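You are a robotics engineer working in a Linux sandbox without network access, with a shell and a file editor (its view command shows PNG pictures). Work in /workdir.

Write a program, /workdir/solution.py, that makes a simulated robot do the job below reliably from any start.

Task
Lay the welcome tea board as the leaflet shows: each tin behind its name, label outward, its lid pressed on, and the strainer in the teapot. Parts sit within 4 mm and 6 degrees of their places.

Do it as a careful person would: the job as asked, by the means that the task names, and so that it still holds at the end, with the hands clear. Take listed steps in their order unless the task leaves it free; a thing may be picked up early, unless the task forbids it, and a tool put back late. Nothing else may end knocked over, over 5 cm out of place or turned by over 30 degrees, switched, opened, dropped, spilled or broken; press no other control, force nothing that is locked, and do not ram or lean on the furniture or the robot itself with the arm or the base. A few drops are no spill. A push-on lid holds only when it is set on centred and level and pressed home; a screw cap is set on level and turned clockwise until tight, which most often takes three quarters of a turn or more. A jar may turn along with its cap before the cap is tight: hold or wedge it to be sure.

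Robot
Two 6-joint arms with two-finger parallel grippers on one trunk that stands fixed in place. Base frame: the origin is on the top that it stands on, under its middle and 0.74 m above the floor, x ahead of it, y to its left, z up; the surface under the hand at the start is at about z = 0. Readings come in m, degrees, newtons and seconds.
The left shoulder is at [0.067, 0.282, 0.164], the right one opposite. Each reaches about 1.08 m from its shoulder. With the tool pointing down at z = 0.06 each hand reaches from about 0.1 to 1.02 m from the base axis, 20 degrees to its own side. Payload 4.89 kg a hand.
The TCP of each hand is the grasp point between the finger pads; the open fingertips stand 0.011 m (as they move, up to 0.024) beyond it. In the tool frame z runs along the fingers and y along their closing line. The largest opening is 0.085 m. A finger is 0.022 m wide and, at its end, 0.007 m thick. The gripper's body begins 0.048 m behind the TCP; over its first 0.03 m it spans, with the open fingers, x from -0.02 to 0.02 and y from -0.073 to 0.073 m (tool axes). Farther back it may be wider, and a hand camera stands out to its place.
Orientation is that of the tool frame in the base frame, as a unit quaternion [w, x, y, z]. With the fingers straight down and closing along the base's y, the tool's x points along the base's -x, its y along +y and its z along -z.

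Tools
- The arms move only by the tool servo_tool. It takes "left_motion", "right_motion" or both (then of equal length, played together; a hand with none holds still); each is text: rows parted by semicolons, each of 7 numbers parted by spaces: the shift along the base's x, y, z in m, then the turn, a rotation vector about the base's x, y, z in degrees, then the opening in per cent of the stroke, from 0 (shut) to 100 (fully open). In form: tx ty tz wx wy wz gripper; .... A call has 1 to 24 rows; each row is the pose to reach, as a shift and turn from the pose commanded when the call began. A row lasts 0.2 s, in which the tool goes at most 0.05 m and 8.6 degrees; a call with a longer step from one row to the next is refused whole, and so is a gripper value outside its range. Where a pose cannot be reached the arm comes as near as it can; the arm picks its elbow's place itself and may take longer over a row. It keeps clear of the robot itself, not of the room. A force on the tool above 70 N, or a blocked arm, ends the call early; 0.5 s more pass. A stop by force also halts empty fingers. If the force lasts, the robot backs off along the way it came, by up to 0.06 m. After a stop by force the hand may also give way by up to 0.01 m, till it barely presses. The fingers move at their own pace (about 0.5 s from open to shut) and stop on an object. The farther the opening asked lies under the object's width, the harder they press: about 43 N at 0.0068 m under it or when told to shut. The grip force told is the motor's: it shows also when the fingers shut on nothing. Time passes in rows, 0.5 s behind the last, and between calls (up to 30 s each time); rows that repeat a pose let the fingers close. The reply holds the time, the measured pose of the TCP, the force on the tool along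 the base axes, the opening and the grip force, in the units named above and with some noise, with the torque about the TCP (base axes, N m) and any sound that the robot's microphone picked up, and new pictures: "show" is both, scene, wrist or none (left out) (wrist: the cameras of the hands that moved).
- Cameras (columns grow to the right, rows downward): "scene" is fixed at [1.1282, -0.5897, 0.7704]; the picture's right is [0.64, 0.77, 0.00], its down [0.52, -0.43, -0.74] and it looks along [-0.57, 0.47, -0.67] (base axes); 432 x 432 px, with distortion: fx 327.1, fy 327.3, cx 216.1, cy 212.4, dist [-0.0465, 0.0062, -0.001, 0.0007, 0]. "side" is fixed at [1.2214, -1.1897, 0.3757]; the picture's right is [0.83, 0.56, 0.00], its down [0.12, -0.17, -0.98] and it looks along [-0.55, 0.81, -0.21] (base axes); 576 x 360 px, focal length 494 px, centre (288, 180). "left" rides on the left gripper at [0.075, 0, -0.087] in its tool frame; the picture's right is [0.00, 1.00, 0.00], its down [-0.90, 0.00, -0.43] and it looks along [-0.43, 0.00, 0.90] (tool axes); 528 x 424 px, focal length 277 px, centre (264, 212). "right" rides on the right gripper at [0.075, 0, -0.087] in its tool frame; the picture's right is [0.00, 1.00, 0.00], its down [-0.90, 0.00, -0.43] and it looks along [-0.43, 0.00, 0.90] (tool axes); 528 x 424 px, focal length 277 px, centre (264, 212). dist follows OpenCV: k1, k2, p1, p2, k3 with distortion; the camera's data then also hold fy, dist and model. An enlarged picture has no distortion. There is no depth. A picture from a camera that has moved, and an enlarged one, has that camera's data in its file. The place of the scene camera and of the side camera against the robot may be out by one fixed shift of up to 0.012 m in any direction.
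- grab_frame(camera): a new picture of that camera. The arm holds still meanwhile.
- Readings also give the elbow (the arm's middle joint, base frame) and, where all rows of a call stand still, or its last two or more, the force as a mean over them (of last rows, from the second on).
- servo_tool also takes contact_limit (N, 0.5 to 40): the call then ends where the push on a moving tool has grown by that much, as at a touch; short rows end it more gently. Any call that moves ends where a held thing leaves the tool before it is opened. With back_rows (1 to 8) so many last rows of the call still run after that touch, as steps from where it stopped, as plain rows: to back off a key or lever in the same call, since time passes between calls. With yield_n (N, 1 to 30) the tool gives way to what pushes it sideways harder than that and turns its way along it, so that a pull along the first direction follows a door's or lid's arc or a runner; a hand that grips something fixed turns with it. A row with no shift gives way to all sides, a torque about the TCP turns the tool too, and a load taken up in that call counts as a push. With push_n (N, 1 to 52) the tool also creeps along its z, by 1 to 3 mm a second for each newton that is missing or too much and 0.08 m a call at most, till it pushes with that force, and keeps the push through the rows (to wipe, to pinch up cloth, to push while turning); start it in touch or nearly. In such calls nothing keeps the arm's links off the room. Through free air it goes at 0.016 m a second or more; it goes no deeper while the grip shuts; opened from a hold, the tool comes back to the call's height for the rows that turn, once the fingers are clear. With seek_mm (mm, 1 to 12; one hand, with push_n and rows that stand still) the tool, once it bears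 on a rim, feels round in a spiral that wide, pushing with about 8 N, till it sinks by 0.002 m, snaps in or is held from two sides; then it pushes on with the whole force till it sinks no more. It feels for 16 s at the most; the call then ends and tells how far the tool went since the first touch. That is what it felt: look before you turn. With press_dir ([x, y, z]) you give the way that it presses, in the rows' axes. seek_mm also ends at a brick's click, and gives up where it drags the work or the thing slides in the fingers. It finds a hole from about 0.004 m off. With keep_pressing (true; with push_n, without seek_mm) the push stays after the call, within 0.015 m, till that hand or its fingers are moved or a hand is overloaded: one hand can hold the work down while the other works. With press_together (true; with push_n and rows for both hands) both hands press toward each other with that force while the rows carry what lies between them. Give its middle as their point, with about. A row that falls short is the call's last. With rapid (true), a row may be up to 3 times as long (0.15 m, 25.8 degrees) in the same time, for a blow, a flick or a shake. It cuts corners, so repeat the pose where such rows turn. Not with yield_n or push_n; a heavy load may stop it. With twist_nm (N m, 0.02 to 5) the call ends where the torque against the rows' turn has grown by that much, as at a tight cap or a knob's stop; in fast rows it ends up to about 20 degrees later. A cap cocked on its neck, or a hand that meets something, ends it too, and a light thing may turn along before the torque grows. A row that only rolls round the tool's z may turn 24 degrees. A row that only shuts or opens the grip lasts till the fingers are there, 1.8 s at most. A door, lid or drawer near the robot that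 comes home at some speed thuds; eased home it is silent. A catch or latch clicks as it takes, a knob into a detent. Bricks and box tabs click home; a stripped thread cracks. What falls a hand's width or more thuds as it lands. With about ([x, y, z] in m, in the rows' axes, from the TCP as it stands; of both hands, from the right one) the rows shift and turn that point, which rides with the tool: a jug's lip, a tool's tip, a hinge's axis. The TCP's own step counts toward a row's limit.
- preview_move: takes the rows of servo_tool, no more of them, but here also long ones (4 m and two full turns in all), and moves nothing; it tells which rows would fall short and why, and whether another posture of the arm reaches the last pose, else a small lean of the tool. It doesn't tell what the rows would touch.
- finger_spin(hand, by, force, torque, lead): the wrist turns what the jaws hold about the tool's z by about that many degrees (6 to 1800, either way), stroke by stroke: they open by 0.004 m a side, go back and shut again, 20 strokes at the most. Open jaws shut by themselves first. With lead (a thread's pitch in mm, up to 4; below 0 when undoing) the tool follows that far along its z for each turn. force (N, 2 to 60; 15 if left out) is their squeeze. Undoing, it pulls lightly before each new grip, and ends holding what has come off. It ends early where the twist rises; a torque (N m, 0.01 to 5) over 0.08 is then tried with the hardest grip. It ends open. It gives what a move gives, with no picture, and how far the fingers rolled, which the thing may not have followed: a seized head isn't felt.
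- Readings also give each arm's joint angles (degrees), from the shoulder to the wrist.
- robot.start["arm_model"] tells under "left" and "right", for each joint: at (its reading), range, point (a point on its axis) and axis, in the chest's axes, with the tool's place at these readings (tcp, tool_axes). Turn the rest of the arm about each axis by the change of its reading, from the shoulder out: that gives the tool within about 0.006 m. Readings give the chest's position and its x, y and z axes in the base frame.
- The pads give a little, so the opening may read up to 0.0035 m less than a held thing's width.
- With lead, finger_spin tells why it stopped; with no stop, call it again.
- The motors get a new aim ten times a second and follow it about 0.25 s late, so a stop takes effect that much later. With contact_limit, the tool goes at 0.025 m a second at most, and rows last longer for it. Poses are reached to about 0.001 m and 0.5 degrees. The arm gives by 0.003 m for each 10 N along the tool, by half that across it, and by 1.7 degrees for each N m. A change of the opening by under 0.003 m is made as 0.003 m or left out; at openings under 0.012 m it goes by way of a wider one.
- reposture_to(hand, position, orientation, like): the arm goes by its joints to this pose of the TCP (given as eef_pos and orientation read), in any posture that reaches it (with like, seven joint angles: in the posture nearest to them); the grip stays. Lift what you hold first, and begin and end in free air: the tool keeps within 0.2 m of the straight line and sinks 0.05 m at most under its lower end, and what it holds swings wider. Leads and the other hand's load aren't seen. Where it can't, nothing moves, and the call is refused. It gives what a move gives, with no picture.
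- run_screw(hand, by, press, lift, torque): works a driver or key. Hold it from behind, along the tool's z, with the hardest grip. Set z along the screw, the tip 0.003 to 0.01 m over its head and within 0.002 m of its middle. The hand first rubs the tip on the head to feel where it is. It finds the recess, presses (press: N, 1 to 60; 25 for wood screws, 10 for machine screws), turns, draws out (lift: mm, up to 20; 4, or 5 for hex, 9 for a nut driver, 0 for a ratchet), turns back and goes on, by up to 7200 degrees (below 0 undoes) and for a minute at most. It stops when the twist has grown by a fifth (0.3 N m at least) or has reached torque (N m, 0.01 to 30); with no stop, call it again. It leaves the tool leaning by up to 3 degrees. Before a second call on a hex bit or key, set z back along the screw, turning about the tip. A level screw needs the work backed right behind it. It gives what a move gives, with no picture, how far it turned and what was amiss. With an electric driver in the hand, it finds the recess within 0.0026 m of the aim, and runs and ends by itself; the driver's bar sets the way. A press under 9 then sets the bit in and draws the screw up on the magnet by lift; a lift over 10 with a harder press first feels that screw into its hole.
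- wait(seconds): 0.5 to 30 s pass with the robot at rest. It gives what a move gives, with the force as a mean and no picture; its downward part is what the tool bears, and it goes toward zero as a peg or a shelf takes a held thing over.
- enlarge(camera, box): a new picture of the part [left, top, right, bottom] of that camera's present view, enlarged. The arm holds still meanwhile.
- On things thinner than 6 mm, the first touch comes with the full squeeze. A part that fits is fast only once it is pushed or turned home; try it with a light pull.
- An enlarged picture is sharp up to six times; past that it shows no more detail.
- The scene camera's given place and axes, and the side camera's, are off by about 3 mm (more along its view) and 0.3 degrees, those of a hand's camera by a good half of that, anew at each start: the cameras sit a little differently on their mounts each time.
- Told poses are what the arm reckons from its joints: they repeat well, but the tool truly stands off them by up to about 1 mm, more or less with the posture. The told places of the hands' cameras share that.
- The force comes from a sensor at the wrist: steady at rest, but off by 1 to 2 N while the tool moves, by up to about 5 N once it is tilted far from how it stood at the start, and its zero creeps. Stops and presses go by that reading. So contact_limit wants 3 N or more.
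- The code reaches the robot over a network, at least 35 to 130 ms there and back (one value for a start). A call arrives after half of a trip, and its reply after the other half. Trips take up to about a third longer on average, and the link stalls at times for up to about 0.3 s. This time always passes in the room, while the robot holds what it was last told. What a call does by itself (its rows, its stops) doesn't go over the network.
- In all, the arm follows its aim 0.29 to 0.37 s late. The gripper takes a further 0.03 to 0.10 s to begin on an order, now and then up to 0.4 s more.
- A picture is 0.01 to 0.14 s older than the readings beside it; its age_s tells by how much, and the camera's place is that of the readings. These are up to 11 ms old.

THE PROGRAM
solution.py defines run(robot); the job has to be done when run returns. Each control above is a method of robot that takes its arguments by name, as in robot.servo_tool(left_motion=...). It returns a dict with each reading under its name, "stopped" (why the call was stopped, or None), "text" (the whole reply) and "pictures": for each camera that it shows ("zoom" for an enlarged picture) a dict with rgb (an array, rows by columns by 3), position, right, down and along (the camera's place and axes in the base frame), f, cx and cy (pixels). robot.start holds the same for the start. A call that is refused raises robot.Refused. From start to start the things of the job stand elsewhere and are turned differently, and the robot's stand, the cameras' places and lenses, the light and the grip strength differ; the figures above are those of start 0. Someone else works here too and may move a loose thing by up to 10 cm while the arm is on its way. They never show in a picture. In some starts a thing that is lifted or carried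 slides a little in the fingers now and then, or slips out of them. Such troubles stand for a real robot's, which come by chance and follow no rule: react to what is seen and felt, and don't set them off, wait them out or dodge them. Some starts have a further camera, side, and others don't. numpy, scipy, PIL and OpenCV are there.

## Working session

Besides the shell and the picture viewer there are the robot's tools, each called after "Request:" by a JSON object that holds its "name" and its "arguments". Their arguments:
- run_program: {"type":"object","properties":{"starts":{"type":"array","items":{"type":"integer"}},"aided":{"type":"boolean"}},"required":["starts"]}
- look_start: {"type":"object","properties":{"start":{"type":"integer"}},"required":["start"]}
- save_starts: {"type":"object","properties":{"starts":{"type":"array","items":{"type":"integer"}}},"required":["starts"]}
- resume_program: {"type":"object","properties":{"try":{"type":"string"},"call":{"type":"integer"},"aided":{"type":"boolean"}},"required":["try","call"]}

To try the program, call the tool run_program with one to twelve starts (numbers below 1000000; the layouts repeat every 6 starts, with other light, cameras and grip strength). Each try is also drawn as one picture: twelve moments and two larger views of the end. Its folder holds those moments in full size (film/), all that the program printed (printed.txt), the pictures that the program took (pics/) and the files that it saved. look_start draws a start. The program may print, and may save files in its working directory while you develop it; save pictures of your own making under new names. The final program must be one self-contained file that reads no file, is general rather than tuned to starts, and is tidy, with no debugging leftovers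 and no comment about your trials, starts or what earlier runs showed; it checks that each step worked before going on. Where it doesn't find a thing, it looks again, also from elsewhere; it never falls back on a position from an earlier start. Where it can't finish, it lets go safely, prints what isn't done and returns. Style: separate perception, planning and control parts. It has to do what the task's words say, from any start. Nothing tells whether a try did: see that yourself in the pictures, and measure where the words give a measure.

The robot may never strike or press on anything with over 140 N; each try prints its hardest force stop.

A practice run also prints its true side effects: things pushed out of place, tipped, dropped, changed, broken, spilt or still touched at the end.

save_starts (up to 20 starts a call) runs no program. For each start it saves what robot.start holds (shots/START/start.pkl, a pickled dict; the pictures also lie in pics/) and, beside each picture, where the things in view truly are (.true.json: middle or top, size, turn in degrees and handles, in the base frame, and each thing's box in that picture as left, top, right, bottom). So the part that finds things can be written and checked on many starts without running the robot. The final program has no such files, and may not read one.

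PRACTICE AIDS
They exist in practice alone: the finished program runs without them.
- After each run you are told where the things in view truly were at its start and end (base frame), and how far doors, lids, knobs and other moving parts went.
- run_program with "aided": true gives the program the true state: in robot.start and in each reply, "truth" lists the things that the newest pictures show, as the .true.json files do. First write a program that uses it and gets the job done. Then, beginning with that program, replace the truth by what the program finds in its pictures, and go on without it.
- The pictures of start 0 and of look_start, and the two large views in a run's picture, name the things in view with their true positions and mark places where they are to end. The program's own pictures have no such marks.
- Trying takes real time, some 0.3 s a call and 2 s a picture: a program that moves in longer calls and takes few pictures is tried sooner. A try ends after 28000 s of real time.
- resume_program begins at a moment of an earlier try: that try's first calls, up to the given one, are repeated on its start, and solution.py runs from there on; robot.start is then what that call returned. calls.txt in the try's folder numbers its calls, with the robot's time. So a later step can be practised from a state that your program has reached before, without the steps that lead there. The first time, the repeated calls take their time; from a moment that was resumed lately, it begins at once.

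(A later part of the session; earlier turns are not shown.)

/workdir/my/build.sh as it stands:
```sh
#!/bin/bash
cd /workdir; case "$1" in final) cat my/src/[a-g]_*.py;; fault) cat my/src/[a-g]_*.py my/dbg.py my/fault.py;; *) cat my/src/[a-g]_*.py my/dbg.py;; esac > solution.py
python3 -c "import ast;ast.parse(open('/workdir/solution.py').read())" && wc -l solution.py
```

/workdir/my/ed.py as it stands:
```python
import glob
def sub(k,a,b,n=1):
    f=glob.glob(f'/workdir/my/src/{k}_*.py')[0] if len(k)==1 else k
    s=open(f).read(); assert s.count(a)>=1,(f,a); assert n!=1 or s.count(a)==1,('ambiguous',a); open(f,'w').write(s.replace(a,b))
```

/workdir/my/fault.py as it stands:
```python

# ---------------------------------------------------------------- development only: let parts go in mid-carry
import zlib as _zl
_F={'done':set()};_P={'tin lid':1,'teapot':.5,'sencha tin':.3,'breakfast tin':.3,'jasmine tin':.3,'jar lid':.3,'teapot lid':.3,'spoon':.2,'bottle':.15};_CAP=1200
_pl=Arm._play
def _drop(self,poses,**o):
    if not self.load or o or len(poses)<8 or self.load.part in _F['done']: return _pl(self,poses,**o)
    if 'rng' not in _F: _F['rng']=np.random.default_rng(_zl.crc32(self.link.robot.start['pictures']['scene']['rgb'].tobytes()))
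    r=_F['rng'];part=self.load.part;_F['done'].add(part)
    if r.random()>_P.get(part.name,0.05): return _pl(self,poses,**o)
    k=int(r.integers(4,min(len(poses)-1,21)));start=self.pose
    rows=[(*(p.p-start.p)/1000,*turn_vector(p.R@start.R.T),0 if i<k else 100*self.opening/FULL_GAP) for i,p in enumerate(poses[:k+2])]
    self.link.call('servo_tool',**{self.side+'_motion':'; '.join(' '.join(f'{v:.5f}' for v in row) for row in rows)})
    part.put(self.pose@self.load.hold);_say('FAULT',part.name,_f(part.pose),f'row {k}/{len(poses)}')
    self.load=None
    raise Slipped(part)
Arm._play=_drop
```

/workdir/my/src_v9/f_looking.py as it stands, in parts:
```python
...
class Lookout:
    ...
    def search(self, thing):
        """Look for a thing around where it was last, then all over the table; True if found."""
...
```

View /workdir/my/z.png

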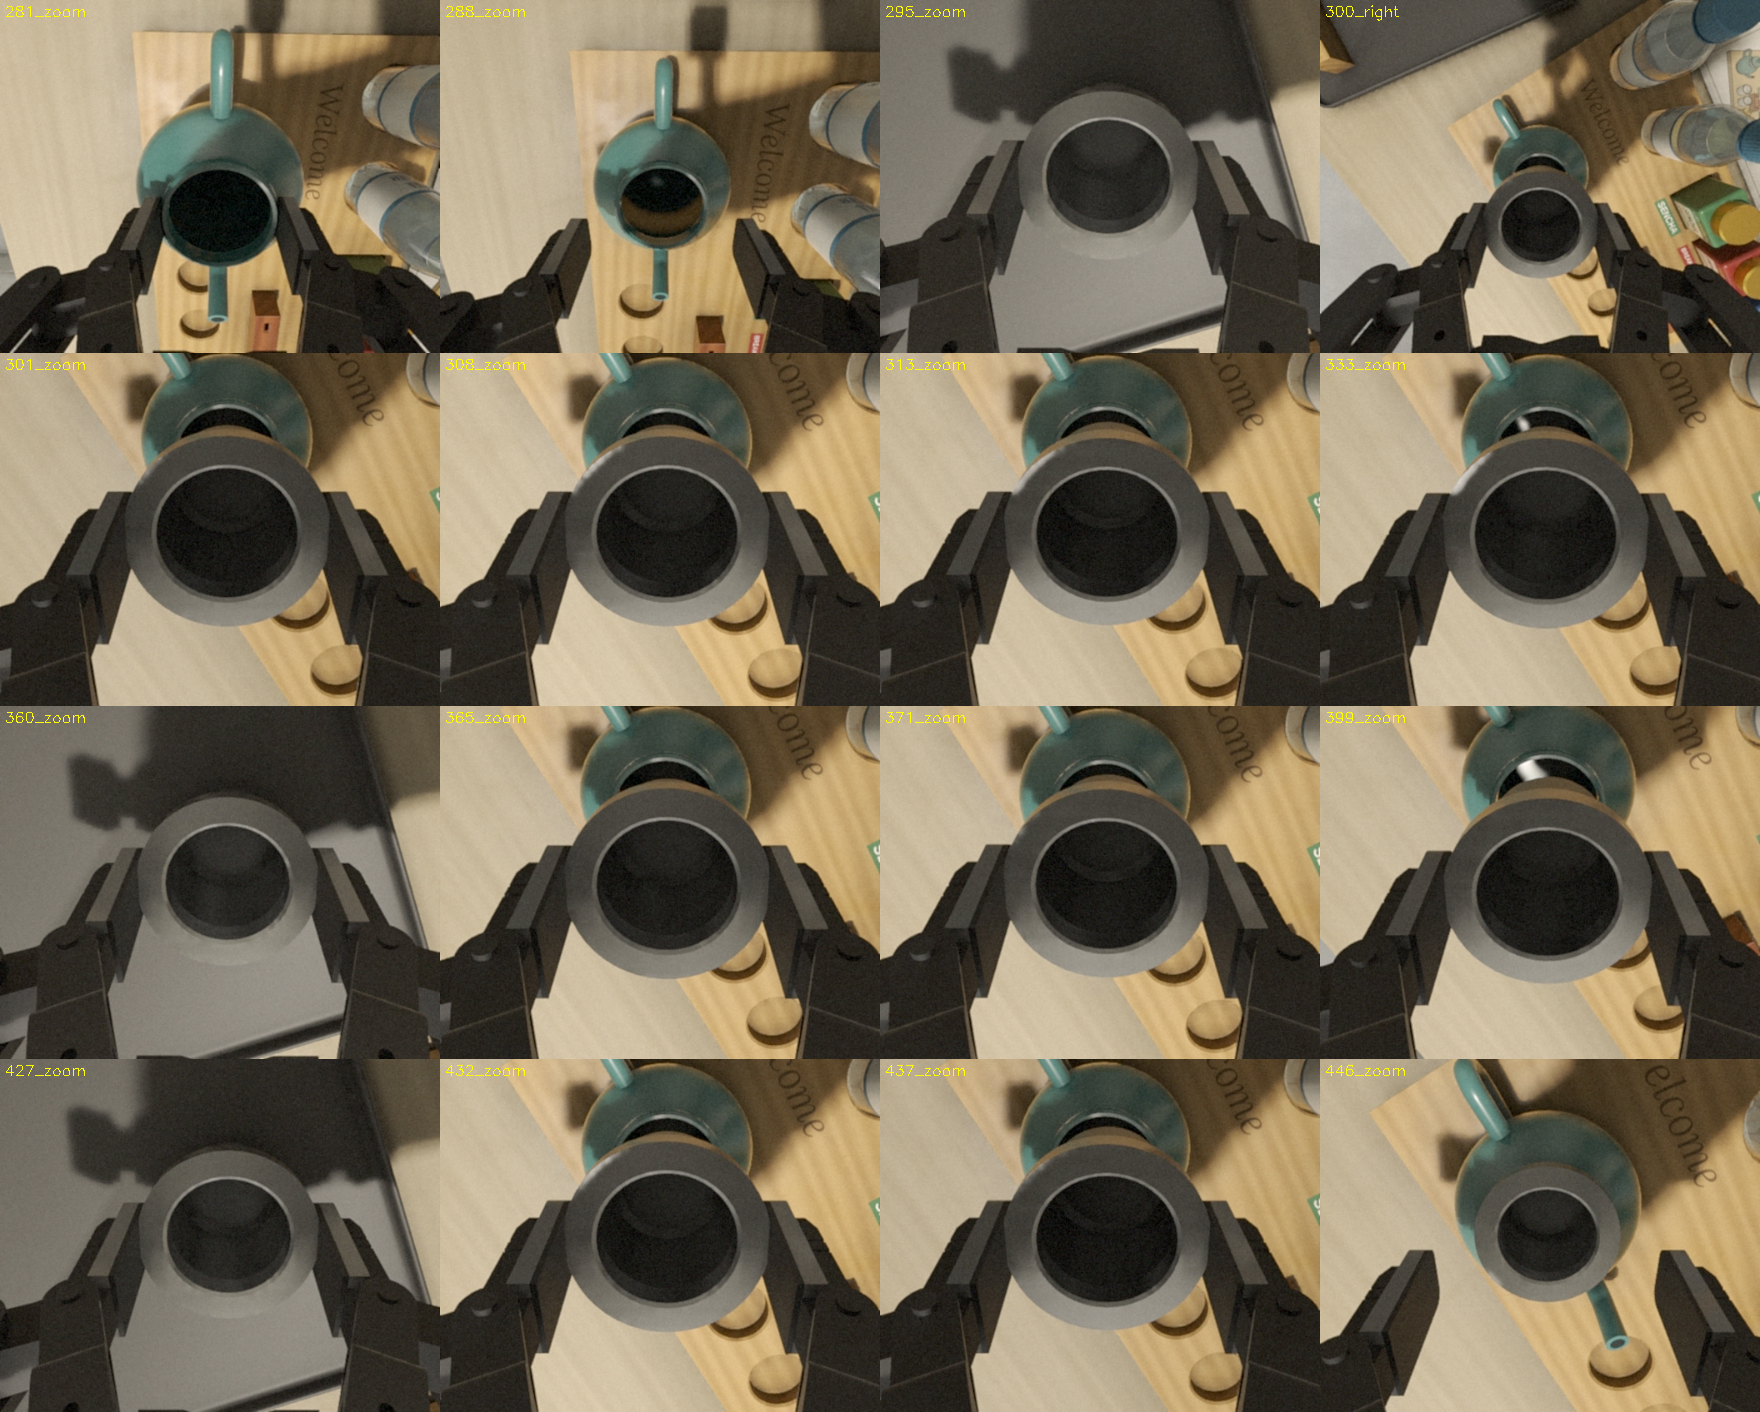

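```bash
cd /workdir; python3 - <<'E'
import glob,re,collections,os
ex=collections.defaultdict(list)
runs=sorted(glob.glob('runs/02[34]*/dbg.txt')+glob.glob('runs/03[13]*/dbg.txt'))
for f in runs:
    L=open(f).read().split('\n');cur=None;n=0;zs=[]
    for l in L:
        m=re.match(r'\d+ take_aim (\w+) (.*)',l)
        if m:
            if cur!=m.group(2): cur=m.group(2);n=0;zs=[]
            n+=1
        m=re.search(r"contact_limit': ([67])} STOP z ([\d.]+)",l)
        if m and cur: zs.append((m.group(1),float(m.group(2))))
        m=re.match(r'\d+ (release|RAISE)',l)
        if m and cur:
            ex[cur].append((n,os.path.basename(os.path.dirname(f)),zs));cur=None
print(len(runs))
for k,v in ex.items():
    print(k,len(v),collections.Counter(x[0] for x in v))
    for x in v:
        if x[0]>1: print('    ',x)
E
```

```text
37
bottle 74 Counter({1: 73, 2: 1})
     (2, '023_start50', [('7', 170.7), ('7', 170.7)])
sencha tin 37 Counter({1: 35, 2: 2})
     (2, '023_start50', [('7', 74.1), ('7', 63.9)])
     (2, '024_start57', [('7', 72.1), ('7', 61.7)])
breakfast tin 37 Counter({1: 36, 2: 1})
     (2, '023_start44', [('7', 71.3), ('7', 61.1)])
jasmine tin 37 Counter({1: 37})
tin lid 111 Counter({1: 104, 2: 7})
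     (2, '023_start49', [])
     (2, '024_start54', [('7', 103.3)])
     (2, '031_start65', [('7', 103.2)])
     (2, '031_start70', [])
     (2, '031_start71', [('7', 103.4)])
     (2, '031_start71', [('7', 109.2)])
     (2, '031_start73', [('7', 103.0)])
teapot 37 Counter({1: 36, 4: 1})
     (4, '023_start42', [('7', 112.5), ('7', 112.4), ('7', 113.6), ('7', 106.0)])
strainer 37 Counter({1: 33, 2: 3, 3: 1})
     (2, '023_start42', [('7', 144.9), ('7', 107.3)])
     (3, '024_start58', [('7', 144.7), ('7', 144.2), ('7', 105.4)])
     (2, '031_start69', [('7', 139.2), ('7', 107.3)])
     (2, '033_start85', [('7', 146.0), ('7', 108.6)])
cup 74 Counter({1: 74})
sugar jar 37 Counter({1: 37})
jar lid 37 Counter({1: 37})
teapot lid 37 Counter({1: 37})
spoon 74 Counter({1: 69, 3: 2, 6: 1, 2: 1, 4: 1})
     (6, '024_start51', [('6', 143.9), ('6', 143.8), ('6', 144.6), ('6', 144.4), ('6', 144.6)])
     (3, '024_start51', [('7', 137.9), ('7', 140.0), ('7', 109.8)])
     (2, '024_start59', [('7', 140.0), ('7', 110.0)])
     (4, '031_start72', [('7', 139.9), ('7', 139.9), ('7', 140.0), ('7', 139.8)])
     (3, '033_start85', [('7', 140.9), ('7', 140.9), ('7', 110.9)])
```

```bash
cd /workdir; ls runs | awk -F_ '{print $1}' | uniq -c | tr '\n' ';'; ls runs/017_start24/pics | tail -5; ls runs/030*/pics | grep true | tail -3; cat my/dbg.py; cat my/ev.sh
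```

```text
      1 002;      1 003;      1 004;      1 005;      5 006;      1 007;      1 008;      1 009;      1 011;      1 012;      1 013;      1 014;      1 015;      5 016;     12 017;      1 018;      3 019;      4 020;      1 021;      2 022;     12 023;     12 024;      6 025;      6 026;      6 027;      6 028;     12 029;      6 030;     12 031;     12 032;      1 033;444_right.png
445_zoom.json
445_zoom.png
453_left.json
453_left.png

# ---------------------------------------------------------------- development only
import pickle as _pk, time as _tm, traceback as _tb
_D={'calls':0,'views':[],'fits':[],'truth':[]};_log=open('dbg.txt','w');_CAP=750
def _say(*a): print(_D['calls'],*a,file=_log,flush=True)
def _f(p): return f"({p.p[0]:.1f},{p.p[1]:.1f},{p.p[2]:.1f}|{p.yaw:.1f},t{p.tilt:.1f})"
def _pp(p): return None if p is None else (p.p,p.R)
def _name(sh):
    for k,v in list(globals().items())+[('TIN_'+k,v) for k,v in TINS.items()]:
        if v is sh and k.split('_')[0].isupper(): return k
_call=Link.call
def _c(self,control,**a):
    _D['calls']+=1
    if _D['calls']>_CAP: raise SystemExit('dev cap')
    try: r=_call(self,control,**a)
    except Exception as e: _say('REFUSED',e);raise
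    if r.get('truth'): _D['truth'].append((_D['calls'],r['truth']))
    odd=[l for l in r.get('text','').split('\n') if any(w in l for w in('leant','sound','heard','click','thud','short','blocked'))]
    if odd or (r.get('stopped') and 'changed by as mu' not in r['stopped']): _say('  *',(r.get('stopped') or '')[:150],'|',' / '.join(odd)[:230])
    if control=='servo_tool' and len(a)>1:
        h='left' if 'left_motion' in a else 'right'
        _say('   feel',{k:v for k,v in a.items() if 'motion' not in k},'STOP' if r.get('stopped') else '','z %.1f'%(r[h+'_eef_pos'][2]*1e3),'F',np.round(r[h+'_ft_force'],1),'gap %.1f'%(r[h+'_finger_gap']*1e3))
    if control=='wait': _say('   wait',r['left_mean force'],r['right_mean force'])
    return r
Link.call=_c
_vi=View.__init__
def _v(self,picture,tool,gap,mount):
    _vi(self,picture,tool,gap,mount);self.id=_D['calls'];_D['views'].append(dict(id=self.id,tool=_pp(tool),gap=gap,mount=_pp(mount)))
View.__init__=_v
_loc=Matcher.locate
def _l(self,guess,spans,frame=None):
    m=_loc(self,guess,spans,frame);n=_name(self.shape);fr=frame or Pose(guess(self.shape.middle))
    _D['fits'].append(dict(shape=n,call=_D['calls'],views=[v.id for v in self.views],guess=_pp(guess),spans=spans,frame=_pp(frame),blocks=[(_pp(b.pose),b.half,b.corner) for b in self.blocks],pose=_pp(m.pose),support=m.support,paint=m.paint))
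    d=np.r_[fr.local(m.pose(guess.local(fr.p))),turn_vector(fr.R.T@m.pose.R@guess.R.T@fr.R)]
    if m.support>.4 or not _D.get('quiet'): _say('  fit',n,_f(m.pose),'d',' '.join(f'{x:.1f}' for x in d),f's{m.support:.2f} p{m.paint:.2f}')
    return m
Matcher.locate=_l
def _trace(cls,name):
    f=getattr(cls,name)
    def g(self,*a,**k):
        _say(name,*[x.name if isinstance(x,Thing) else x.side if isinstance(x,Arm) else x.part.name if isinstance(x,Transfer) else '' for x in a])
        return f(self,*a,**k)
    setattr(cls,name,g)
for _k,_ns in {Job:('slide_leaflet','advance','recover'),Handler:('pick_up','take_aim','put_down','inspect','press_home'),Lookout:('survey','search','examine','read_label','review','find_board'),Scene:('lose','tumbled')}.items():
    for _n in _ns: _trace(_k,_n)
def _hush(name):
    f=getattr(Scene,name)
    def g(self,*a):
        _D['quiet']=1
        try: return f(self,*a)
        finally: _D['quiet']=0
    setattr(Scene,name,g)
for _n in ('standing','tumbled','find_fixture'): _hush(_n)
_pt=plan_transfer
def plan_transfer(scene,part):
    t0=_tm.process_time();t=_pt(scene,part);a,b=t.tool_for(t.origin),t.tool_for(t.target)
    _say(f'plan {part.name} {t.side} {"place" if t.carrier else "FREE"} {_f(t.origin)}>{_f(t.target)} yaw {a.yaw:.0f}>{b.yaw:.0f} lean {lean_of(a):.0f}>{lean_of(b):.0f} {_tm.process_time()-t0:.1f}s');return t
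_rel=Handler.release
def _r(arm,pose,carrier=None):
    _say('release',arm.load.part.name,'short %.1f'%(arm.pose.p[2]-arm.load.tool_for(pose).p[2]));_rel(arm,pose,carrier)
Handler.release=staticmethod(_r)
_ti=Trouble.__init__
def _t(self,*a): _ti(self,*a);_say('RAISE',*a)
Trouble.__init__=_t
_att=Job.attempt
def _a(self,step,*x):
    def w(*y):
        try: step(*y)
        except Trouble: raise
        except Exception: _say('Error BUG',_tb.format_exc());raise
    return _att(self,w,*x)
Job.attempt=_a
_run=run
def run(robot):
    t=_tm.process_time()
    try: _run(robot)
    except BaseException: _say(_tb.format_exc());raise
    finally: _say('END cpu %.0f'%(_tm.process_time()-t));_pk.dump(_D,open('dbg.pkl','wb'))
_mv=Arm.move
def _m(self,*w):
    sc=_D.get('scene')
    if sc and sc.leaflet.seat:
        way=poses_along([self.pose,*w],50,15);rooms=[arm_room(self.side,p,sc.fixed()+[TABLE]) for p in way];i=int(np.argmin(rooms))
        if rooms[i]<8: _say('TIGHT',self.side,_f(way[i]),'%.0f'%rooms[i])
    return _mv(self,*w)
Arm.move=_m
_si=Scene.__init__
def _s(self): _si(self);_D['scene']=self
Scene.__init__=_s
_dump=_pk.dump
def _d(D,f): D.pop('scene',0);_dump(D,f)
class _pk: dump=staticmethod(_d)
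#!/bin/bash
# ev.sh RUN [from] [to]: story of faults; repeated lines are folded
f=$(ls -d /workdir/runs/$1*|tail -1)/dbg.txt
awk -v a=${2:-0} -v b=${3:-99999} '$1>=a && $1<=b' $f | grep -E "FAULT|RAISE|  \* |FREE|plan .*t[1-9][0-9]|plan .*lean [0-9]+>[3-9][0-9]|lose|Error|END" | grep -v "heard: snap$\|slipped" | awk '{k=$0; sub(/^[0-9]+ /,"",k); gsub(/[-0-9.]+/,"",k); if (n[k]++<2 || $2=="FAULT") print}' | cut -c1-150
```

```bash
cd /workdir; python3 - <<'E'
import glob,pickle,os,math,collections
import numpy as np
tl=collections.defaultdict(list)
for d in sorted(glob.glob('runs/01[78]*')+glob.glob('runs/02[5-9]*')+glob.glob('runs/030*')):
    try: D=pickle.load(open(d+'/dbg.pkl','rb'))
    except Exception as e: continue
    T=D.get('truth') or []
    if not T: continue
    # last sighting of each spoon on the board
    board=None;sp={}
    for c,t in T:
        things=t['things'] if isinstance(t,dict) else t
        for x in things:
            if 'board' in x['name']: board=x
    for c,t in T[-12:]:
        things=t['things'] if isinstance(t,dict) else t
        for x in things:
            if x['name']=='sugar spoon' and abs(x['centre'][2]-0.08)<0.002:
                a=math.radians(board['yaw']-90);R=np.array([[math.cos(a),-math.sin(a)],[math.sin(a),math.cos(a)]])
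                q=(np.array(x['centre'][:2])-board['centre'][:2])@R*1e3
                k=125 if q[1]>90 else 55
                sp[k]=(round(q[0]-12,1),round(q[1]-k,1),x['tilt'],round(x['yaw']-board['yaw']))
    print(os.path.basename(d),sp)
E
```

```text
017_start24 {55: (np.float64(-3.8), np.float64(-0.1), 3, 0), 125: (np.float64(-3.9), np.float64(0.2), 3, 0)}
017_start25 {55: (np.float64(1.0), np.float64(-0.2), 2, -1), 125: (np.float64(-1.8), np.float64(-0.2), 2, -1)}
017_start26 {55: (np.float64(0.9), np.float64(0.2), 3, 0), 125: (np.float64(-4.3), np.float64(-0.2), 3, 0)}
017_start27 {55: (np.float64(-3.1), np.float64(0.6), 3, 0), 125: (np.float64(-2.5), np.float64(-0.3), 2, 0)}
017_start28 {55: (np.float64(-1.6), np.float64(-0.6), 0, 0), 125: (np.float64(-4.1), np.float64(0.5), 3, 0)}
017_start29 {55: (np.float64(-3.1), np.float64(-0.3), 2, 0), 125: (np.float64(-3.6), np.float64(-0.2), 3, 0)}
017_start30 {55: (np.float64(-3.8), np.float64(-0.1), 2, 0), 125: (np.float64(-3.9), np.float64(0.2), 2, 0)}
017_start31 {55: (np.float64(-2.0), np.float64(0.8), 2, -1), 125: (np.float64(-2.8), np.float64(-0.1), 3, 0)}
017_start32 {55: (np.float64(-3.1), np.float64(0.5), 2, 0), 125: (np.float64(-4.3), np.float64(-0.2), 3, 0)}
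017_start33 {55: (np.float64(-3.1), np.float64(-0.4), 1, 0), 125: (np.float64(0.6), np.float64(0.5), 2, 0)}
017_start34 {55: (np.float64(-1.7), np.float64(0.4), 1, 0), 125: (np.float64(-3.1), np.float64(0.6), 1, 0)}
017_start35 {55: (np.float64(-3.1), np.float64(-0.3), 2, 0), 125: (np.float64(-3.6), np.float64(-0.2), 2, 0)}
018_start25 {55: (np.float64(-2.1), np.float64(-1.2), 1, 0), 125: (np.float64(-1.8), np.float64(-1.2), 3, 0)}
025_start24 {55: (np.float64(0.2), np.float64(0.3), 2, 0), 125: (np.float64(-2.8), np.float64(-0.7), 0, 0)}
025_start25 {55: (np.float64(-3.0), np.float64(-0.1), 3, 0), 125: (np.float64(-2.8), np.float64(-0.1), 3, 0)}
025_start26 {125: (np.float64(-3.2), np.float64(0.7), 2, 0)}
025_start27 {125: (np.float64(-3.4), np.float64(0.7), 3, 0)}
025_start28 {125: (np.float64(-2.0), np.float64(-0.3), 0, 0)}
025_start29 {125: (np.float64(-3.6), np.float64(-0.2), 3, 0)}
026_start24 {55: (np.float64(-3.8), np.float64(0.9), 3, 0), 125: (np.float64(-4.0), np.float64(1.2), 3, 0)}
026_start25 {}
026_start26 {55: (np.float64(0.9), np.float64(0.2), 3, 0), 125: (np.float64(-4.3), np.float64(-1.2), 3, 0)}
026_start27 {55: (np.float64(2.9), np.float64(0.3), 2, -180), 125: (np.float64(-1.4), np.float64(0.6), 3, -180)}
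026_start28 {55: (np.float64(-2.7), np.float64(0.3), 2, 0), 125: (np.float64(-3.0), np.float64(-0.4), 2, 0)}
026_start29 {55: (np.float64(0.9), np.float64(-0.4), 0, -181), 125: (np.float64(2.4), np.float64(-0.4), 2, -180)}
027_start30 {55: (np.float64(-1.8), np.float64(0.1), 1, 0), 125: (np.float64(-3.9), np.float64(0.2), 3, 0)}
027_start31 {55: (np.float64(-1.0), np.float64(-0.2), 0, 0), 125: (np.float64(-1.8), np.float64(-0.2), 1, 0)}
027_start32 {55: (np.float64(-3.2), np.float64(-1.5), 2, 0), 125: (np.float64(-4.2), np.float64(0.8), 2, 0)}
027_start33 {55: (np.float64(-3.1), np.float64(-0.4), 2, 0), 125: (np.float64(-2.5), np.float64(-0.3), 2, -1)}
027_start34 {55: (np.float64(-1.7), np.float64(0.4), 0, 0), 125: (np.float64(-3.0), np.float64(-0.4), 2, 0)}
027_start35 {55: (np.float64(-2.1), np.float64(-0.3), 1, 0), 125: (np.float64(0.4), np.float64(0.6), 2, 0)}
028_start30 {55: (np.float64(0.2), np.float64(0.3), 2, 0), 125: (np.float64(0.1), np.float64(0.5), 3, 0)}
028_start31 {55: (np.float64(-1.0), np.float64(-0.2), 0, -1), 125: (np.float64(-2.8), np.float64(-0.1), 3, 0)}
028_start34 {55: (np.float64(-3.7), np.float64(0.2), 3, 0), 125: (np.float64(-3.1), np.float64(0.6), 1, 0)}
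028_start38 {55: (np.float64(0.9), np.float64(0.2), 0, -180), 125: (np.float64(-4.3), np.float64(-0.2), 3, 0)}
028_start39 {55: (np.float64(-3.1), np.float64(-0.4), 3, 0), 125: (np.float64(-0.5), np.float64(-0.4), 0, 0)}
028_start41 {55: (np.float64(-0.1), np.float64(-0.4), 1, 0), 125: (np.float64(0.4), np.float64(0.6), 3, 0)}
029_start28 {}
029_start31 {}
029_start34 {}
029_start36 {}
029_start37 {}
029_start40 {}
029_start42 {}
029_start44 {}
029_start45 {}
029_start46 {}
029_start47 {}
029_start49 {}
030_start28 {}
030_start31 {}
030_start34 {}
030_start37 {}
030_start42 {}
030_start49 {}
```

```bash
cd /workdir/my; python3 - <<'E'
from ed import sub
sub('g',"    SIDESTEPS = [(0, 0), (0, 0), (2, 0), (-2, 0), (0, 2), (0, -2)]\n","    SIDESTEPS = [(0, 0), (0, 0), (1.8, 0), (-1.8, 0), (0.9, 1.6), (-0.9, -1.6), (-0.9, 1.6),\n                 (0.9, -1.6)]\n")
E
sed -i 's/_CAP=750/_CAP=1100/' dbg.py; ./build.sh
```

```text
2340 solution.py
```

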